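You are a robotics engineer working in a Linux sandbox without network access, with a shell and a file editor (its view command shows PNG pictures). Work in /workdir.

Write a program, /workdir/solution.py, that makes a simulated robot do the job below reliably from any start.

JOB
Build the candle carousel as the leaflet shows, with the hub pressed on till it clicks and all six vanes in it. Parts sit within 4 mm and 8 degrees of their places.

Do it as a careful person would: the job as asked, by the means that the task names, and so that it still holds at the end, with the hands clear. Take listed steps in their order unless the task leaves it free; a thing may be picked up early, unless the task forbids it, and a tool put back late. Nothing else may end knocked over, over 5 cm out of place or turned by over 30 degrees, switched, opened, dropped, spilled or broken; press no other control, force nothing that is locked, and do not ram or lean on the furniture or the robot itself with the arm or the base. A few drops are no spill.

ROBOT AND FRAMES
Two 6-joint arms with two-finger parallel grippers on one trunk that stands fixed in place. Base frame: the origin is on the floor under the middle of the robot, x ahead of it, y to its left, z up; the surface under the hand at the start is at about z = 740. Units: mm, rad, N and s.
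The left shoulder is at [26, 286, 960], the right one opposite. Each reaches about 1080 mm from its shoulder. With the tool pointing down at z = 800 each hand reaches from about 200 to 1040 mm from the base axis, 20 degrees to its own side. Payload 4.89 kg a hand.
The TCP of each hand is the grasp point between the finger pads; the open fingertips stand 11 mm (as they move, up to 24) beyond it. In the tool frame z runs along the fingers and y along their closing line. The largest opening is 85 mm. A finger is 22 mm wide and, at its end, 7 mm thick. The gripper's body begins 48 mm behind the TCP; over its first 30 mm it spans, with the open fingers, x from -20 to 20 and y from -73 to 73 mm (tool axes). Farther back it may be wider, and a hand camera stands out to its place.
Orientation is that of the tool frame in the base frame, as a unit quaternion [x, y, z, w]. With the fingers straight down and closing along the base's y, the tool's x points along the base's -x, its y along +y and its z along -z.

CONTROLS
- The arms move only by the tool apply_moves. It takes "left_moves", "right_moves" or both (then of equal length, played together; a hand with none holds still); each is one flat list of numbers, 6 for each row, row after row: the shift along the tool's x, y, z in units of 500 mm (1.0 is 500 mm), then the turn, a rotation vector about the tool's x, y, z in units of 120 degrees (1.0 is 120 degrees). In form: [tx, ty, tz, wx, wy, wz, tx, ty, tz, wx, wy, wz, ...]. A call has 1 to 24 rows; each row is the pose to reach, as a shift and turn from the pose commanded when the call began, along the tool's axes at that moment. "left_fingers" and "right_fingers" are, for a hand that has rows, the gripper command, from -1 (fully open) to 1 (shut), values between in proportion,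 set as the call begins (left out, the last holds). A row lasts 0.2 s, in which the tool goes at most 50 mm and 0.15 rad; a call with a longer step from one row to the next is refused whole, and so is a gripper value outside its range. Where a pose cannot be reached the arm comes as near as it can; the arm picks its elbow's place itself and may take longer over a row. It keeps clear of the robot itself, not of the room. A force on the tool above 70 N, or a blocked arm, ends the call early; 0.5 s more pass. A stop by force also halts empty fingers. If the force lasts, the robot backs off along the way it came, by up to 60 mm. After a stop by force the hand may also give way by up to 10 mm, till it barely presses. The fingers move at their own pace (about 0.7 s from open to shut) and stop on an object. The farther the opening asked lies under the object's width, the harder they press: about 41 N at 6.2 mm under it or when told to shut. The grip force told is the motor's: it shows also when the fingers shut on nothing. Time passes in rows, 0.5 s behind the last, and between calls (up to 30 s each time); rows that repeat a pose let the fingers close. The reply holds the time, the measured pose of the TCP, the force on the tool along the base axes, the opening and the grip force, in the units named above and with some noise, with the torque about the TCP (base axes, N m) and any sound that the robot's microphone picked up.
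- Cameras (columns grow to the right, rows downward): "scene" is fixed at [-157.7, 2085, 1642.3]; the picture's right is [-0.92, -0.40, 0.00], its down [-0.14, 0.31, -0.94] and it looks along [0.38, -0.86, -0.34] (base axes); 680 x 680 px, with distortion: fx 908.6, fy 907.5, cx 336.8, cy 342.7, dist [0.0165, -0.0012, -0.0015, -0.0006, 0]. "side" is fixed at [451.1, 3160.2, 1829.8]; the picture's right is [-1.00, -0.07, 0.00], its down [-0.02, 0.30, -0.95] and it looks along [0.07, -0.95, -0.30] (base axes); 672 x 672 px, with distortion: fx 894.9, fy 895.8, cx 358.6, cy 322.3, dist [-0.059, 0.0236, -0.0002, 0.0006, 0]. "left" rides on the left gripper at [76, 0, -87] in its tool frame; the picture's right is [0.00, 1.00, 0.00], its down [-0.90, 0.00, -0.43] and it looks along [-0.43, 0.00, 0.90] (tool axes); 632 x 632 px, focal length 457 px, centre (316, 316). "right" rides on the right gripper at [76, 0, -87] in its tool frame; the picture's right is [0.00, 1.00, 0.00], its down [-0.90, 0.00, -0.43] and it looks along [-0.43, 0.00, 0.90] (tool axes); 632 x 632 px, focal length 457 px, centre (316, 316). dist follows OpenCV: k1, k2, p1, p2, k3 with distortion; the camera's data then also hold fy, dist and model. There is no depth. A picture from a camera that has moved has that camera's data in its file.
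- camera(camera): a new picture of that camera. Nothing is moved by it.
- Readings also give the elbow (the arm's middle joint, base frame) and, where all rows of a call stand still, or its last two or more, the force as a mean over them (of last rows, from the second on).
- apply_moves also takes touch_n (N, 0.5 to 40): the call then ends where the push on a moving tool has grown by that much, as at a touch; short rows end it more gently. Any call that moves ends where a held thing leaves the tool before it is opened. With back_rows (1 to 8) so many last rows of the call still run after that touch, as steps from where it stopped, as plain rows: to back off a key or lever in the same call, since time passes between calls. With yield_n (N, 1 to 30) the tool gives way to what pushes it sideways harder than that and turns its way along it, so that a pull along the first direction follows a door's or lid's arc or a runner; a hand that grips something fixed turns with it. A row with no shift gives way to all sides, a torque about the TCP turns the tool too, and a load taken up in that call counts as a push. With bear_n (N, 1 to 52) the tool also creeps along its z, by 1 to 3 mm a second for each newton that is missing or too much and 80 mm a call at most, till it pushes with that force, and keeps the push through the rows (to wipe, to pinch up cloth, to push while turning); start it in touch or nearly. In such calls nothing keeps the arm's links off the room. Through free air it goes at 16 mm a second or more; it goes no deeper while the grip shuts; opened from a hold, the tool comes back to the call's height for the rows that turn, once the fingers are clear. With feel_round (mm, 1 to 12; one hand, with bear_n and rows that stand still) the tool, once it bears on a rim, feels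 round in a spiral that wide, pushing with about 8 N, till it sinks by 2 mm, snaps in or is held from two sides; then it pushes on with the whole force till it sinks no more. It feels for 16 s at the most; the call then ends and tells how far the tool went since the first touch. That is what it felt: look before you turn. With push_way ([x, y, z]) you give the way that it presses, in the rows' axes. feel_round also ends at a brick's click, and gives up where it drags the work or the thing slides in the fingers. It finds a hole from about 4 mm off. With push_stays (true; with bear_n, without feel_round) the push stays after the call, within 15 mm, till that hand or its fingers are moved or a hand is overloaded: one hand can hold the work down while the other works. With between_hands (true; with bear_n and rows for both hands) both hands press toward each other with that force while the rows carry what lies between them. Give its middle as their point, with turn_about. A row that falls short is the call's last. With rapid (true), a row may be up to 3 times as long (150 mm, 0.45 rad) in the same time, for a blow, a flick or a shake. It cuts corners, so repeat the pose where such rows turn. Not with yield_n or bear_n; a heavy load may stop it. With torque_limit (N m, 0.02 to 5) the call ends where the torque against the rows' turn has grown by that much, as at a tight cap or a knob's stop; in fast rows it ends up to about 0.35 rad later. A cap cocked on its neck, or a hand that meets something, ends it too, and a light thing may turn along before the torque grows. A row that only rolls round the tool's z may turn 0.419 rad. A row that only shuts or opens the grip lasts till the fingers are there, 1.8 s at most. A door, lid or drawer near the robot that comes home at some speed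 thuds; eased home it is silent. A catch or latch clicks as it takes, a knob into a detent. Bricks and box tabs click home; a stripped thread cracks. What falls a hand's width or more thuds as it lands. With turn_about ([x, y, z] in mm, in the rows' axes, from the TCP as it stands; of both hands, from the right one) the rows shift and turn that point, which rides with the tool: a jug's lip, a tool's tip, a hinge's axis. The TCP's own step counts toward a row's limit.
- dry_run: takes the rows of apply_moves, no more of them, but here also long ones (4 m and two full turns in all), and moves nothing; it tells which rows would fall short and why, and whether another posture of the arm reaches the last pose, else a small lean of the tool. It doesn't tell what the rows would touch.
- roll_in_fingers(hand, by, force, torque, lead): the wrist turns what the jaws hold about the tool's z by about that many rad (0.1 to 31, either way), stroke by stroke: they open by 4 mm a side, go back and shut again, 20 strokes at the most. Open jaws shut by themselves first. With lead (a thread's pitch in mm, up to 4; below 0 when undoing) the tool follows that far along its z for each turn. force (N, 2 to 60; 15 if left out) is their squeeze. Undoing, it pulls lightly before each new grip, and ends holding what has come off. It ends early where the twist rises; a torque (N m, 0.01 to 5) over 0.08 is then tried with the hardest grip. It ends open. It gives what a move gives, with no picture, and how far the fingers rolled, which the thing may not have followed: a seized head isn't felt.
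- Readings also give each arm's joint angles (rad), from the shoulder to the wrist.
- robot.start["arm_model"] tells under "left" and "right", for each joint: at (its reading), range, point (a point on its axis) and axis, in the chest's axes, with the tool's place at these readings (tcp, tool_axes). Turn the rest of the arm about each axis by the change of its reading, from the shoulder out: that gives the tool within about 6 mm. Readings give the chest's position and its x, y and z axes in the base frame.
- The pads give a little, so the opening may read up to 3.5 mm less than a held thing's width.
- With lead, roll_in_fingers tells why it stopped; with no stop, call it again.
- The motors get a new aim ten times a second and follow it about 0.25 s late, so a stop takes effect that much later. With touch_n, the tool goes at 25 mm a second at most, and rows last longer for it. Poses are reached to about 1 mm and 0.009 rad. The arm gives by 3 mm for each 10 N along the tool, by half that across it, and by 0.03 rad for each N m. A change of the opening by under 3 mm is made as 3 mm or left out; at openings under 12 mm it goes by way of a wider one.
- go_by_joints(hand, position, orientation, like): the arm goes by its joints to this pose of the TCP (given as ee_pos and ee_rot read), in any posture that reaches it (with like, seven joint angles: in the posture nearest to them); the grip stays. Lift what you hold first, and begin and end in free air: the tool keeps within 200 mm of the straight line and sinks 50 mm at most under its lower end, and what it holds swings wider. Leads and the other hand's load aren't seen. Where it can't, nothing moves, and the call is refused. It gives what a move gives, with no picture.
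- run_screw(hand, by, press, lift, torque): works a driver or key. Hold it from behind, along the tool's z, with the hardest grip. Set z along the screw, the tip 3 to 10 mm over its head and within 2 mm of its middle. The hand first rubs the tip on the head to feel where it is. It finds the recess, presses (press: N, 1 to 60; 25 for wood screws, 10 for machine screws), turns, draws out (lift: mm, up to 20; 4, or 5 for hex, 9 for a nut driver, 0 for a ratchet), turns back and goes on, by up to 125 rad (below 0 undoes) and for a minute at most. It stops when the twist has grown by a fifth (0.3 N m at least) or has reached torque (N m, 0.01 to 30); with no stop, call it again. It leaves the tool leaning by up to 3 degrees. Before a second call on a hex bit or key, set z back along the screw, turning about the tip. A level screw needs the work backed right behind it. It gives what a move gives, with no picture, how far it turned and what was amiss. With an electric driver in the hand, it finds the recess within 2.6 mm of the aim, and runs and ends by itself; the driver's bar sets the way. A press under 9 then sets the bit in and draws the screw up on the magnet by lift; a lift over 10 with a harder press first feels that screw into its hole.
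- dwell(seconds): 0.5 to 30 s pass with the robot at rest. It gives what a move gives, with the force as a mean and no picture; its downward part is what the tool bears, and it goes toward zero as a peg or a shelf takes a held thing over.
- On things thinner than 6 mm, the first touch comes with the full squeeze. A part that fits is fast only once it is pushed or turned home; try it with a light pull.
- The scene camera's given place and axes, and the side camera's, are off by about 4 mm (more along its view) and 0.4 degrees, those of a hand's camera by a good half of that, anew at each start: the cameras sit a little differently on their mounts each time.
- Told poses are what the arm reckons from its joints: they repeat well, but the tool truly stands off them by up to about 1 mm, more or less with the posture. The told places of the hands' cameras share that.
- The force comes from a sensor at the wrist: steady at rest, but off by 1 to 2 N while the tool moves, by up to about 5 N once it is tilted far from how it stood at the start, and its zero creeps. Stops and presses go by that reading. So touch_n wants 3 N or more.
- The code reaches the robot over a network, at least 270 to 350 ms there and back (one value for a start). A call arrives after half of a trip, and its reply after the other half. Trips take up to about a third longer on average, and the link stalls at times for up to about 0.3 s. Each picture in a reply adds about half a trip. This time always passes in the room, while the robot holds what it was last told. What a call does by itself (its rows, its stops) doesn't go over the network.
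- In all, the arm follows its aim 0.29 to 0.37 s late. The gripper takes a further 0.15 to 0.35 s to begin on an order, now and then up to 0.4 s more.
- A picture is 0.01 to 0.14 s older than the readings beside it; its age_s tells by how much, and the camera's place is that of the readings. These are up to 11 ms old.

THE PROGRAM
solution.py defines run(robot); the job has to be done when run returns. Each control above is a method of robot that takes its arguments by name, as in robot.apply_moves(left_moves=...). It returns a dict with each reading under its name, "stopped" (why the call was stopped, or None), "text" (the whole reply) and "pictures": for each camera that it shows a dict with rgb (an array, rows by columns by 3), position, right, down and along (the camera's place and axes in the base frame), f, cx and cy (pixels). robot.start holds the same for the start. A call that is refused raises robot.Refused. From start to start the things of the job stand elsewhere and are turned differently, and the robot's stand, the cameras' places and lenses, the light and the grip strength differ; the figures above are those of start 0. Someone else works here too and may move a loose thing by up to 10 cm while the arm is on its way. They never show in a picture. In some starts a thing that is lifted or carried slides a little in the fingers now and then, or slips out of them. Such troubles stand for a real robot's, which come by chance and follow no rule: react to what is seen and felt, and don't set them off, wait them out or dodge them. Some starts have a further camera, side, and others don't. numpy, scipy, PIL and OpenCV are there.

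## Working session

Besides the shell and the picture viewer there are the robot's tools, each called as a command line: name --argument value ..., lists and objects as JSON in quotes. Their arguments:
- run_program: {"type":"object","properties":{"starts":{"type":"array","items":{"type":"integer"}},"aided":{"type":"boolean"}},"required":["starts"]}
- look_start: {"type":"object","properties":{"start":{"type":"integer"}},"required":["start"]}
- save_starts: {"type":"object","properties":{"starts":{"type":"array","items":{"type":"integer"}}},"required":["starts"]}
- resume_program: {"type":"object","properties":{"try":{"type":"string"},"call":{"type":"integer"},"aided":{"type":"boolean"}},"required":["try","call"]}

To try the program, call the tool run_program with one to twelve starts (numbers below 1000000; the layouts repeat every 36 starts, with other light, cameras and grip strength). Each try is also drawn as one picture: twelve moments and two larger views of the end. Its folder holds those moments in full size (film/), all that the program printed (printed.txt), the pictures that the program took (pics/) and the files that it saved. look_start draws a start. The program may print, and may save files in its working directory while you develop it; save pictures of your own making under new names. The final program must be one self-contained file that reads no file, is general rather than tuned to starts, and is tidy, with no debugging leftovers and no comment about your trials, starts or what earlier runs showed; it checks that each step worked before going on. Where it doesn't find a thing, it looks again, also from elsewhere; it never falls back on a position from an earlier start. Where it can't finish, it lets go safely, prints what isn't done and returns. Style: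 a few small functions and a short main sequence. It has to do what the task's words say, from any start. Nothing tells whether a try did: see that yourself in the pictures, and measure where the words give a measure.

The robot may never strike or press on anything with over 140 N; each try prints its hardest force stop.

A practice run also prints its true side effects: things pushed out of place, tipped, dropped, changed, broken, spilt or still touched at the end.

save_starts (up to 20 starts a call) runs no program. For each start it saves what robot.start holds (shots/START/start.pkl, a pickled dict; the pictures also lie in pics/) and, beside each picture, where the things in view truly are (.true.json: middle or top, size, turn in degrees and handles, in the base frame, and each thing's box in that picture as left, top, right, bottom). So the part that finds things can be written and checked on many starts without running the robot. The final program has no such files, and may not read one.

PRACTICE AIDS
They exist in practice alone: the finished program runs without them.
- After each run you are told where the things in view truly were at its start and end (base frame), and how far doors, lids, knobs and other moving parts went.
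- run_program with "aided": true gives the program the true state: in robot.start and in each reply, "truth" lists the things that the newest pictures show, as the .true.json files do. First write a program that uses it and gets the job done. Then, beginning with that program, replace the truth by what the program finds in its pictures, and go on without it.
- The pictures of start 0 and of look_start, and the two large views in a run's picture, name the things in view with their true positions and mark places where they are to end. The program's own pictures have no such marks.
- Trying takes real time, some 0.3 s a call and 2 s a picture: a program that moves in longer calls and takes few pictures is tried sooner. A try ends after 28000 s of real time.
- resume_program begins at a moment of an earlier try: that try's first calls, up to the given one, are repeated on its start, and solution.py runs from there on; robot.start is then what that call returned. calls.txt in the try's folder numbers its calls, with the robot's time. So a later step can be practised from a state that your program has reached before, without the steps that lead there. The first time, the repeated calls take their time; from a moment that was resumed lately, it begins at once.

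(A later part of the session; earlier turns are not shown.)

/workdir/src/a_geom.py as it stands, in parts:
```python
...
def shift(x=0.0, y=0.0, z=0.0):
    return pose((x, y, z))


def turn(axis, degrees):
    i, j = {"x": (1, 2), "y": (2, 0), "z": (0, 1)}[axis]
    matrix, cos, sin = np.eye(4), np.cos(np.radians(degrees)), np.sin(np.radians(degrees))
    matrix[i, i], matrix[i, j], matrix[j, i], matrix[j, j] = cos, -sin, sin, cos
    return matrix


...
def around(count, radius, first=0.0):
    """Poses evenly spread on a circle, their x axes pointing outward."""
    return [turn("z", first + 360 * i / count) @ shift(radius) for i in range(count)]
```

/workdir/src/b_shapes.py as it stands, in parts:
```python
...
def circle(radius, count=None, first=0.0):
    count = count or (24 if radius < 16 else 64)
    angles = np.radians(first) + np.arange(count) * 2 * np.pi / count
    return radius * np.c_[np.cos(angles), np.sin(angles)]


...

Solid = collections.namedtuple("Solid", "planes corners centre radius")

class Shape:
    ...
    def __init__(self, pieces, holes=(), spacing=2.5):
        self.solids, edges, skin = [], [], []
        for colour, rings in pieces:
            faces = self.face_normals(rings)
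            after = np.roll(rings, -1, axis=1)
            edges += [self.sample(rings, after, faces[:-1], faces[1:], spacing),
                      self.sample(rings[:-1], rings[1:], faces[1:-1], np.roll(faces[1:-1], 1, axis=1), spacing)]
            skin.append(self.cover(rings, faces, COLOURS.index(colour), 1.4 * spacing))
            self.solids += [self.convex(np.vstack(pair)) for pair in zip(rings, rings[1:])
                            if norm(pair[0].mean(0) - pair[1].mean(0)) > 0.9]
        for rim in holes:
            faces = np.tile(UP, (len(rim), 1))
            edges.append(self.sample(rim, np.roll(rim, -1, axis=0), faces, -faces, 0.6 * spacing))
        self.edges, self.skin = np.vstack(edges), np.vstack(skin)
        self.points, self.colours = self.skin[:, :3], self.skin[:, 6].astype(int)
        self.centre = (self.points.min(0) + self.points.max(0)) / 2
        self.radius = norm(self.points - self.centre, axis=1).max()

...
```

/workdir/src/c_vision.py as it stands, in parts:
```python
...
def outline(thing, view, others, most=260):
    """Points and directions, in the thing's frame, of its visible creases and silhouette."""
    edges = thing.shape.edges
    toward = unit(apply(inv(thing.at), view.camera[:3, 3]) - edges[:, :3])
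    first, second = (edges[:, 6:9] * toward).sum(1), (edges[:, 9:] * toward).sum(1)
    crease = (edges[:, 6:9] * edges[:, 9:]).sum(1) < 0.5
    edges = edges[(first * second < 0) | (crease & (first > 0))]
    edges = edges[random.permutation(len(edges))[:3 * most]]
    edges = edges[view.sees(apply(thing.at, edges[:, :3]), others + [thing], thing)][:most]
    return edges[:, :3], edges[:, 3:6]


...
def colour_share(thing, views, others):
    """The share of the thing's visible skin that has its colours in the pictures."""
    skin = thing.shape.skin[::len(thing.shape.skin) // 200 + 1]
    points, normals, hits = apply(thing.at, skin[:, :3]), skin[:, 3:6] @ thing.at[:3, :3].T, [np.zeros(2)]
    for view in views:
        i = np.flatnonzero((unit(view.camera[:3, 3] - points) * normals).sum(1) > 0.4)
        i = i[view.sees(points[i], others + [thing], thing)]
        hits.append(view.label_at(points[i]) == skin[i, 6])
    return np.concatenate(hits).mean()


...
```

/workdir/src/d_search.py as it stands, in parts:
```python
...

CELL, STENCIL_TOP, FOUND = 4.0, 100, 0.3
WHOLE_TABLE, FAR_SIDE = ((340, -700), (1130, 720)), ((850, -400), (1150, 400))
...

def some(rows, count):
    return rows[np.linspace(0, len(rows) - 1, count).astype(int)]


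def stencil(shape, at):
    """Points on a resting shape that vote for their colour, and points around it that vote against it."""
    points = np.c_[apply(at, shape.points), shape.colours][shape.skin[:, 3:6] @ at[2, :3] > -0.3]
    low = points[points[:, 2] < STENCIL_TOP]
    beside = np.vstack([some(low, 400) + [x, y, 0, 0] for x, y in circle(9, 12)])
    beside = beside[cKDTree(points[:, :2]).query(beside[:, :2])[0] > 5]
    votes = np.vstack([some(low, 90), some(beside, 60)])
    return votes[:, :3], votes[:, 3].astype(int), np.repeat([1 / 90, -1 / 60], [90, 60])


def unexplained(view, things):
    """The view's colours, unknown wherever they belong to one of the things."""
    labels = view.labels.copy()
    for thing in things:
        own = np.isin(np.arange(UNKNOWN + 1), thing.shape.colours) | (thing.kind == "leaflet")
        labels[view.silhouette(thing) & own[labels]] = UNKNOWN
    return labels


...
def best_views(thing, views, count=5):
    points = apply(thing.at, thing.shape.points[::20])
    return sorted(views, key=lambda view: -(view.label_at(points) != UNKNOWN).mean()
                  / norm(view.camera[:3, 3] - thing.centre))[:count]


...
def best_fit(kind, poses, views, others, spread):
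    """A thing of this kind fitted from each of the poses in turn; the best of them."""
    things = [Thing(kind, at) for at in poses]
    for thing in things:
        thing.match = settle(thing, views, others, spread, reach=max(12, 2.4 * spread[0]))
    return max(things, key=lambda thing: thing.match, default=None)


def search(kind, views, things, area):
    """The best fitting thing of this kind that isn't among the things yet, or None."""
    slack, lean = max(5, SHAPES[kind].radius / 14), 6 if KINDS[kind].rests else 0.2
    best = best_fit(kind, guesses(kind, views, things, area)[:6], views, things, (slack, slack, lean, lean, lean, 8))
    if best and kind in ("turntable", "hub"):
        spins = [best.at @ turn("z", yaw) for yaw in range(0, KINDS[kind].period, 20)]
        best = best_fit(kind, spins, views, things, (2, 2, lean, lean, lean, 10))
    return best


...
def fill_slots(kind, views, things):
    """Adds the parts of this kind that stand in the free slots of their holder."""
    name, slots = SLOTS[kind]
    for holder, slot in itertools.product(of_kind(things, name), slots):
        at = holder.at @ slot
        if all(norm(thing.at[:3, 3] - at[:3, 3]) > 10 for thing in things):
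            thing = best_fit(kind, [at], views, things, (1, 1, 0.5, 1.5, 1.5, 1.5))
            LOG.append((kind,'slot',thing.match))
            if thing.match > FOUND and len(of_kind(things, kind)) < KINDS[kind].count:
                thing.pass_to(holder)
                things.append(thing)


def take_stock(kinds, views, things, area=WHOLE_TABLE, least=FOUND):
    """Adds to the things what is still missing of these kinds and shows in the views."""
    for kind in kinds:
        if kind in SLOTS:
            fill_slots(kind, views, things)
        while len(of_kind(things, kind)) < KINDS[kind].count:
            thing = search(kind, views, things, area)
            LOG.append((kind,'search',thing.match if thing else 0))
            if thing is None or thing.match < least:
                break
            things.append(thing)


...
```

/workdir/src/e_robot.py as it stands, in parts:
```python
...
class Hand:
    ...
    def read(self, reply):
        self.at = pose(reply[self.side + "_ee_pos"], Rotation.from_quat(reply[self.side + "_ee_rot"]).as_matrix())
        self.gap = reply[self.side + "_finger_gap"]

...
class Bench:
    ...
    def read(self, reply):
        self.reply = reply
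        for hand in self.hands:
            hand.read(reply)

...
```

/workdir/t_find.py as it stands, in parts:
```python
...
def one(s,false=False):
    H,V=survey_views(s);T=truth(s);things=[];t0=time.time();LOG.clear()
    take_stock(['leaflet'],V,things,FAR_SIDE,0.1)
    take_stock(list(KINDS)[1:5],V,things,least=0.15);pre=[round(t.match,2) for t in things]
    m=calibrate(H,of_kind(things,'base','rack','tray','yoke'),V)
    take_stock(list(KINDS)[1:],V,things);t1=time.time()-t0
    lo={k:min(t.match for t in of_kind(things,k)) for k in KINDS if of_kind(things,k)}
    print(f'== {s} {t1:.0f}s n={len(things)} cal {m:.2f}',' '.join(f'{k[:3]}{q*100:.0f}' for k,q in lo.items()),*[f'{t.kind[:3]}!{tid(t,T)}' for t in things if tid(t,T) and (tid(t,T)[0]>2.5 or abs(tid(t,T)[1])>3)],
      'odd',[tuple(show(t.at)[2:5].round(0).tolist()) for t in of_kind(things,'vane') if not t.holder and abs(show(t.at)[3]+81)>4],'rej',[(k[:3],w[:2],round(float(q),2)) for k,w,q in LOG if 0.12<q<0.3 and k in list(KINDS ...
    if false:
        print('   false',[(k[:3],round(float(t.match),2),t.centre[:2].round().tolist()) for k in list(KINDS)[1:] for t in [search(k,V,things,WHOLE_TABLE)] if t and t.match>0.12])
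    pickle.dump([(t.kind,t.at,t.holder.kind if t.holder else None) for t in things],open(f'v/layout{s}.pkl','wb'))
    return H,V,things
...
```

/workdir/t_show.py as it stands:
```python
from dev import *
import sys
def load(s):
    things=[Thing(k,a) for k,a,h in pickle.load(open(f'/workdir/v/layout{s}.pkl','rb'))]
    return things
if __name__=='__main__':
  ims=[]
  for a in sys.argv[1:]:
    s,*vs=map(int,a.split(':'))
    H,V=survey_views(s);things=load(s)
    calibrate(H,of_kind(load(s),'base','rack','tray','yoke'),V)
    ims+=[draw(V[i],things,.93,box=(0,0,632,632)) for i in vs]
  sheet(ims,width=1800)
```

View /workdir/v/m.png

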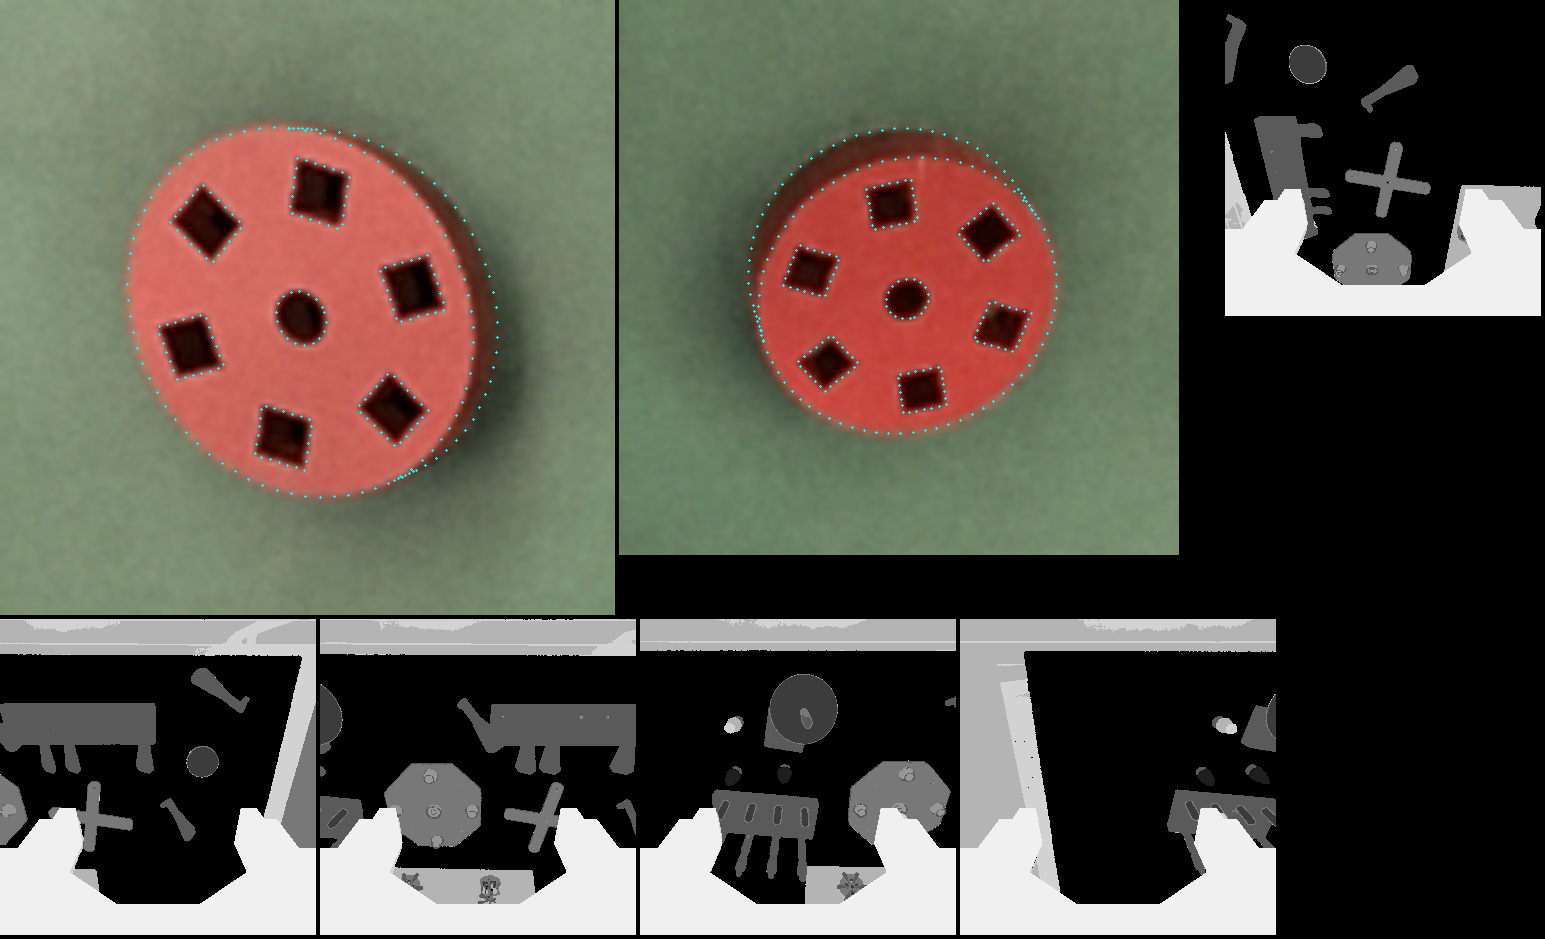

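```bash
cd /workdir && python3 - <<'E'
p='src/b_shapes.py';s=open(p).read()
s=s.replace('''        self.edges, self.skin = np.vstack(edges), np.vstack(skin)
''','''        self.edges, self.skin = mixed(np.vstack(edges)), mixed(np.vstack(skin))
''')
s=s.replace('''Solid = collections''','''def mixed(rows):
    """The rows in an order in which any first few are an even sample of them all."""
    return rows[np.argsort(np.arange(len(rows)) * 0.618034 % 1)]


Solid = collections''')
open(p,'w').write(s)
p='src/c_vision.py';s=open(p).read()
s=s.replace("thing.shape.skin[::len(thing.shape.skin) // 200 + 1]","thing.shape.skin[:240]")
s=s.replace('''    edges = edges[(first * second < 0) | (crease & (first > 0))]
    edges = edges[random.permutation(len(edges))[:3 * most]]
''','''    edges = edges[(first * second < 0) | (crease & (first > 0))][:3 * most]
''')
open(p,'w').write(s)
p='src/d_search.py';s=open(p).read()
s=s.replace('''def some(rows, count):
    return rows[np.linspace(0, len(rows) - 1, count).astype(int)]


''','')
a=s.index('    beside = np.vstack([some');b=s.index('def unexplained')
s=s[:a]+'''    beside = mixed(np.vstack([low[:400] + [x, y, 0, 0] for x, y in circle(9, 12)]))
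    on, off = low[:90], beside[cKDTree(points[:, :2]).query(beside[:, :2])[0] > 5][:60]
    votes = np.vstack([on, off])
    return votes[:, :3], votes[:, 3].astype(int), np.repeat([1 / len(on), -1 / len(off)], [len(on), len(off)])


'''+s[b:]
s=s.replace("thing.shape.points[::20]","thing.shape.points[:40]")
open(p,'w').write(s)
E
export OMP_NUM_THREADS=1 OPENBLAS_NUM_THREADS=1; (python3 t_find.py $(seq 0 17) > v/a.txt 2>&1 &) ; python3 t_find.py $(seq 18 35) > v/b.txt 2>&1; sleep 15; cat v/a.txt v/b.txt | sed 's/np.float64//g; s/odd \[\]//; s/rej \[\]//'
```

```text
== 0 21s n=25 cal 0.78 lea47 bas53 rac41 tra62 yok62 tur76 blo80 hub86 can77 pos53 sno48 tre58 van67  rej [('van', 'sl', 0.13), ('van', 'sl', 0.13), ('van', 'sl', 0.21)]
== 1 23s n=25 cal 0.74 lea50 bas44 rac49 tra50 yok47 tur81 blo81 hub89 can76 pos59 sno55 tre55 van67  rej [('van', 'sl', 0.13), ('van', 'sl', 0.13)]
== 2 21s n=25 cal 0.69 lea38 bas26 rac47 tra71 yok53 tur79 blo75 hub86 can79 pos57 sno54 tre52 van72  rej [('van', 'sl', 0.17), ('van', 'sl', 0.16), ('van', 'sl', 0.13)]
== 3 20s n=25 cal 0.73 lea35 bas42 rac41 tra35 yok48 tur78 blo85 hub80 can81 pos53 sno59 tre62 van63 sno!((2.7), 0) tre!((2.6), 0)  rej [('van', 'sl', 0.14), ('van', 'sl', 0.12), ('van', 'sl', 0.12)]
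== 4 21s n=25 cal 0.66 lea52 bas24 rac42 tra63 yok51 tur77 blo66 hub81 can76 pos56 sno53 tre59 van61  rej [('van', 'sl', 0.14), ('van', 'sl', 0.16)]
== 5 24s n=25 cal 0.77 lea53 bas45 rac43 tra64 yok50 tur80 blo75 hub86 can75 pos60 sno56 tre63 van67 odd [(756.0, 4.0, 5.0)] rej [('van', 'sl', 0.15), ('van', 'sl', 0.14)]
== 6 22s n=25 cal 0.79 lea49 bas47 rac47 tra67 yok57 tur82 blo80 hub86 can78 pos51 sno52 tre58 van62 van!((8.3), -26) odd [(738.0, 77.0, -11.0)] rej [('van', 'sl', 0.14), ('van', 'sl', 0.2), ('van', 'sl', 0.15)]
== 7 22s n=24 cal 0.67 lea46 bas23 rac47 tra53 yok42 tur80 hub82 can74 pos46 sno49 tre53 van35  rej [('van', 'sl', 0.19)]
== 8 23s n=25 cal 0.72 lea39 bas41 rac38 tra60 yok51 tur74 blo81 hub79 can69 pos47 sno50 tre50 van66  rej [('van', 'sl', 0.14)]
== 9 18s n=25 cal 0.78 lea48 bas40 rac43 tra51 yok52 tur73 blo79 hub87 can73 pos43 sno56 tre51 van67 van!((8.9), 17) odd [(748.0, 98.0, -5.0)] rej [('van', 'sl', 0.19), ('van', 'sl', 0.14), ('van', 'sl', 0.16)]
== 10 16s n=25 cal 0.75 lea36 bas47 rac53 tra55 yok49 tur76 blo84 hub88 can80 pos58 sno54 tre62 van67  rej [('van', 'sl', 0.17), ('van', 'sl', 0.14), ('van', 'sl', 0.17), ('van', 'sl', 0.17), ('van', 'sl', 0.17)]
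== 11 24s n=25 cal 0.73 lea40 bas42 rac36 tra54 yok39 tur69 blo78 hub81 can68 pos39 sno47 tre49 van67 van!((2.7), -1)  rej [('van', 'sl', 0.14), ('van', 'sl', 0.14)]
== 12 22s n=24 cal 0.77 lea33 bas43 rac34 tra64 yok47 tur79 hub88 can80 pos55 sno53 tre54 van68  rej [('van', 'sl', 0.13), ('van', 'sl', 0.16), ('van', 'sl', 0.23)]
== 13 21s n=25 cal 0.72 lea37 bas42 rac38 tra51 yok47 tur77 blo79 hub81 can75 pos45 sno48 tre55 van67  rej [('van', 'sl', 0.15), ('van', 'sl', 0.12), ('van', 'sl', 0.14)]
== 14 18s n=25 cal 0.77 lea47 bas35 rac62 tra39 yok38 tur75 blo75 hub86 can77 pos51 sno55 tre61 van66 sno!((3.0), 0) odd [(755.0, -31.0, -3.0)] rej [('van', 'sl', 0.15), ('van', 'sl', 0.13)]
== 15 17s n=25 cal 0.76 lea49 bas49 rac44 tra69 yok54 tur82 blo86 hub89 can78 pos53 sno51 tre61 van69  rej [('van', 'sl', 0.14)]
== 16 14s n=25 cal 0.75 lea35 bas49 rac42 tra60 yok38 tur79 blo79 hub80 can65 pos45 sno50 tre55 van63  rej [('van', 'sl', 0.14), ('van', 'sl', 0.14), ('van', 'sl', 0.12), ('van', 'sl', 0.16)]
== 17 21s n=25 cal 0.76 lea34 bas46 rac53 tra44 yok44 tur76 blo88 hub84 can83 pos50 sno50 tre57 van68  rej [('van', 'sl', 0.15), ('van', 'sl', 0.15), ('van', 'sl', 0.13)]
== 18 20s n=24 cal 0.74 lea35 bas38 rac43 tra58 yok54 tur78 hub78 can76 pos56 sno55 tre56 van65  rej [('van', 'sl', 0.2), ('van', 'sl', 0.14), ('van', 'sl', 0.19)]
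== 19 22s n=25 cal 0.65 lea52 bas25 rac51 tra57 yok46 tur80 blo85 hub82 can78 pos54 sno51 tre58 van59  rej [('van', 'sl', 0.22), ('van', 'sl', 0.12), ('van', 'sl', 0.25)]
== 20 22s n=25 cal 0.73 lea40 bas53 rac48 tra55 yok60 tur79 blo77 hub84 can73 pos52 sno53 tre54 van65  rej [('van', 'sl', 0.18), ('van', 'sl', 0.15), ('van', 'sl', 0.25)]
== 21 23s n=25 cal 0.76 lea58 bas46 rac66 tra49 yok43 tur80 blo78 hub83 can74 pos53 sno53 tre55 van59  rej [('van', 'sl', 0.2), ('van', 'sl', 0.19), ('van', 'sl', 0.19)]
== 22 20s n=25 cal 0.74 lea49 bas35 rac39 tra38 yok39 tur76 blo82 hub83 can72 pos52 sno52 tre49 van64 bas!((2.6), 0) yok!((2.6), 0) can!((2.6), 0) can!((2.8), 0) can!((2.7), 0) can!((2.7), 1) pos!((3.1), 0) pos!((2.6), 0) pos!((3.1), 0) sno!((2.9), 0)  rej [('van', 'sl', 0.16), ('van', 'sl', 0.15), ('van', 'sl', 0.14)]
== 23 22s n=25 cal 0.66 lea45 bas25 rac46 tra62 yok59 tur79 blo84 hub89 can79 pos60 sno55 tre54 van67  rej [('van', 'sl', 0.13), ('van', 'sl', 0.16), ('van', 'sl', 0.19), ('van', 'sl', 0.18)]
== 24 18s n=25 cal 0.74 lea24 bas40 rac39 tra42 yok53 tur75 blo77 hub80 can72 pos47 sno51 tre55 van64  rej [('van', 'sl', 0.18), ('van', 'sl', 0.13), ('van', 'sl', 0.15), ('van', 'sl', 0.13)]
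== 25 23s n=25 cal 0.78 lea41 bas39 rac52 tra29 yok37 tur79 blo74 hub79 can79 pos53 sno55 tre56 van63  rej [('van', 'sl', 0.13), ('van', 'sl', 0.18)]
== 26 22s n=25 cal 0.73 lea51 bas51 rac46 tra53 yok47 tur77 blo80 hub78 can71 pos58 sno56 tre57 van67 odd [(747.0, -86.0, -5.0)] rej [('van', 'sl', 0.13), ('van', 'sl', 0.13)]
== 27 24s n=25 cal 0.71 lea52 bas53 rac55 tra55 yok51 tur72 blo76 hub80 can75 pos41 sno45 tre52 van63 sno!((2.9), 1)  rej [('van', 'sl', 0.14), ('van', 'sl', 0.14)]
== 28 18s n=25 cal 0.72 lea37 bas41 rac53 tra48 yok38 tur71 blo80 hub81 can66 pos43 sno44 tre48 van66  rej [('van', 'sl', 0.26), ('van', 'sl', 0.2)]
== 29 17s n=24 cal 0.75 lea41 bas40 rac39 tra51 yok42 tur78 hub86 can74 pos45 sno50 tre57 van65  rej [('van', 'sl', 0.16), ('van', 'sl', 0.22), ('van', 'sl', 0.24)]
== 30 24s n=25 cal 0.69 lea45 bas37 rac48 tra61 yok46 tur71 blo74 hub80 can67 pos51 sno42 tre48 van61 odd [(750.0, -59.0, 3.0), (762.0, -5.0, -0.0)] rej [('van', 'sl', 0.13), ('van', 'sl', 0.14)]
== 31 19s n=25 cal 0.69 lea38 bas49 rac43 tra52 yok51 tur75 blo78 hub78 can78 pos53 sno47 tre55 van59  rej [('van', 'sl', 0.15), ('van', 'sl', 0.13)]
== 32 18s n=25 cal 0.79 lea47 bas52 rac56 tra43 yok44 tur83 blo88 hub89 can81 pos48 sno59 tre57 van70 sno!((2.6), 0)  rej [('van', 'sl', 0.16), ('van', 'sl', 0.16), ('van', 'sl', 0.14)]
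== 33 19s n=24 cal 0.76 lea39 bas53 rac58 tra60 yok57 tur75 hub81 can70 pos48 sno55 tre47 van63 sno!((2.8), 0)  rej [('van', 'sl', 0.21), ('van', 'sl', 0.28)]
== 34 19s n=25 cal 0.70 lea41 bas44 rac50 tra59 yok39 tur68 blo72 hub77 can68 pos50 sno51 tre50 van60 odd [(748.0, 101.0, -5.0)] rej [('van', 'sl', 0.18), ('van', 'sl', 0.19), ('van', 'sl', 0.17), ('van', 'sl', 0.16)]
== 35 20s n=25 cal 0.79 lea54 bas48 rac35 tra55 yok57 tur78 blo82 hub88 can79 pos55 sno47 tre55 van64  rej [('van', 'sl', 0.15), ('van', 'sl', 0.12), ('van', 'sl', 0.14)]
```

```bash
cd /workdir && python3 - <<'E'
p='src/d_search.py';s=open(p).read()
a=s.index('CELL, STENCIL_TOP');b=s.index('SLOTS = ')
s=s[:a]+'''CELL, STENCIL_TOP = 4.0, 100
WHOLE_TABLE, FAR_SIDE = ((340, -700), (1130, 720)), ((850, -400), (1150, 400))
# How many there are, the least match that counts as seen, the turn after which one looks the same, the roll and
# pitch in which it can rest if it is not upright, and the heights over the table at which it can rest.
Kind = collections.namedtuple("Kind", "count least period rests floors", defaults=[(), (0,)])
LYING = [(0, 90)]
KINDS = {
    "leaflet": Kind(1, 0.1, 360), "base": Kind(1, 0.18, 90), "rack": Kind(1, 0.18, 180), "tray": Kind(1, 0.18, 180),
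    "yoke": Kind(1, 0.22, 90), "turntable": Kind(1, 0.4, 120, [(0, 25), (0, 110)], (0, 8)),
    "block": Kind(1, 0.4, 90), "hub": Kind(1, 0.4, 60), "candle": Kind(4, 0.4, 1, LYING),
    "post": Kind(4, 0.28, 1, LYING), "snowman": Kind(1, 0.28, 1, LYING), "tree": Kind(2, 0.28, 1, LYING),
    "vane": Kind(6, 0.4, 360, [(-81, -5), (-44, 8), (0, 7), (92, -6), (124, 0), (163, 0)], (0, 11)),
}
LOOK_ALIKES = {"base": around(8, 0)[:2], "turntable": around(18, 0)[:6], "hub": around(18, 0)[:3],
               "vane": [np.eye(4), shift(z=12) @ turn("x", 180)]}
'''+s[b:]
s=s.replace('''    if best and kind in ("turntable", "hub"):
        spins = [best.at @ turn("z", yaw) for yaw in range(0, KINDS[kind].period, 20)]
        best = best_fit(kind, spins, views, things, (2, 2, lean, lean, lean, 10))
    return best
''','''    if best and kind in LOOK_ALIKES:
        best = best_fit(kind, [best.at @ at for at in LOOK_ALIKES[kind]], views, things, (3, 3, lean, lean, lean, 10))
    return best
''')
s=s.replace("thing.match > FOUND and","thing.match > KINDS[kind].least and").replace(", least=FOUND):","):").replace("thing.match < least:","thing.match < KINDS[kind].least:")
open(p,'w').write(s)
p='t_find.py';s=open(p).read()
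s=s.replace("FAR_SIDE,0.1)","FAR_SIDE)").replace(",least=0.15)",")").replace("0.12<q<0.3 and","0.6*KINDS[k].least<q<KINDS[k].least and")
open(p,'w').write(s)
E
export OMP_NUM_THREADS=1 OPENBLAS_NUM_THREADS=1; (python3 t_find.py 2 4 6 7 9 > v/a.txt 2>&1 &) ; python3 t_find.py 19 23 34 14 30 > v/b.txt 2>&1; sleep 8; cat v/a.txt v/b.txt | sed 's/np.float64//g; s/odd \[\]//; s/rej \[\]//'; python3 t_show.py 6:0:2 9:0:2 34:0:2 30:0 14:0 5:0
```

```text
== 2 20s n=24 cal 0.78 lea38 bas52 rac46 tra71 yok53 tur79 hub86 can78 pos55 sno54 tre52 van72  
== 4 20s n=25 cal 0.75 lea45 bas49 rac42 tra63 yok51 tur77 blo66 hub81 can76 pos56 sno52 tre59 van61  
== 6 18s n=25 cal 0.79 lea49 bas47 rac47 tra67 yok57 tur82 blo80 hub86 can78 pos51 sno52 tre58 van65 odd [(741.0, -104.0, -11.0)] 
== 7 17s n=24 cal 0.76 lea46 bas43 rac47 tra53 yok42 tur81 hub81 can75 pos46 sno49 tre54 van65  rej [('van', 'sl', 0.35)]
== 9 18s n=25 cal 0.78 lea48 bas40 rac43 tra51 yok52 tur74 blo79 hub86 can73 pos43 sno56 tre51 van67 van!((8.9), 17) odd [(747.0, 98.0, -5.0)] 
== 19 22s n=25 cal 0.73 lea52 bas52 rac51 tra57 yok46 tur80 blo85 hub82 can78 pos54 sno51 tre58 van59  rej [('van', 'sl', 0.25)]
== 23 20s n=25 cal 0.75 lea45 bas55 rac46 tra62 yok59 tur78 blo84 hub89 can79 pos60 sno55 tre54 van67  
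== 34 17s n=25 cal 0.70 lea41 bas44 rac50 tra59 yok39 tur65 blo73 hub77 can68 pos50 sno50 tre50 van60 odd [(748.0, 100.0, -5.0)] 
== 14 16s n=25 cal 0.76 lea47 bas35 rac62 tra41 yok38 tur75 blo76 hub86 can77 pos51 sno54 tre61 van66 sno!((2.7), 0) odd [(755.0, -31.0, -3.0)] 
== 30 21s n=25 cal 0.67 lea45 bas41 rac48 tra61 yok46 tur71 blo73 hub80 can67 pos50 sno42 tre48 van61 bas!((2.8), 0) tur!((2.7), 0) odd [(750.0, -59.0, 2.0), (762.0, -5.0, -0.0)] 
```

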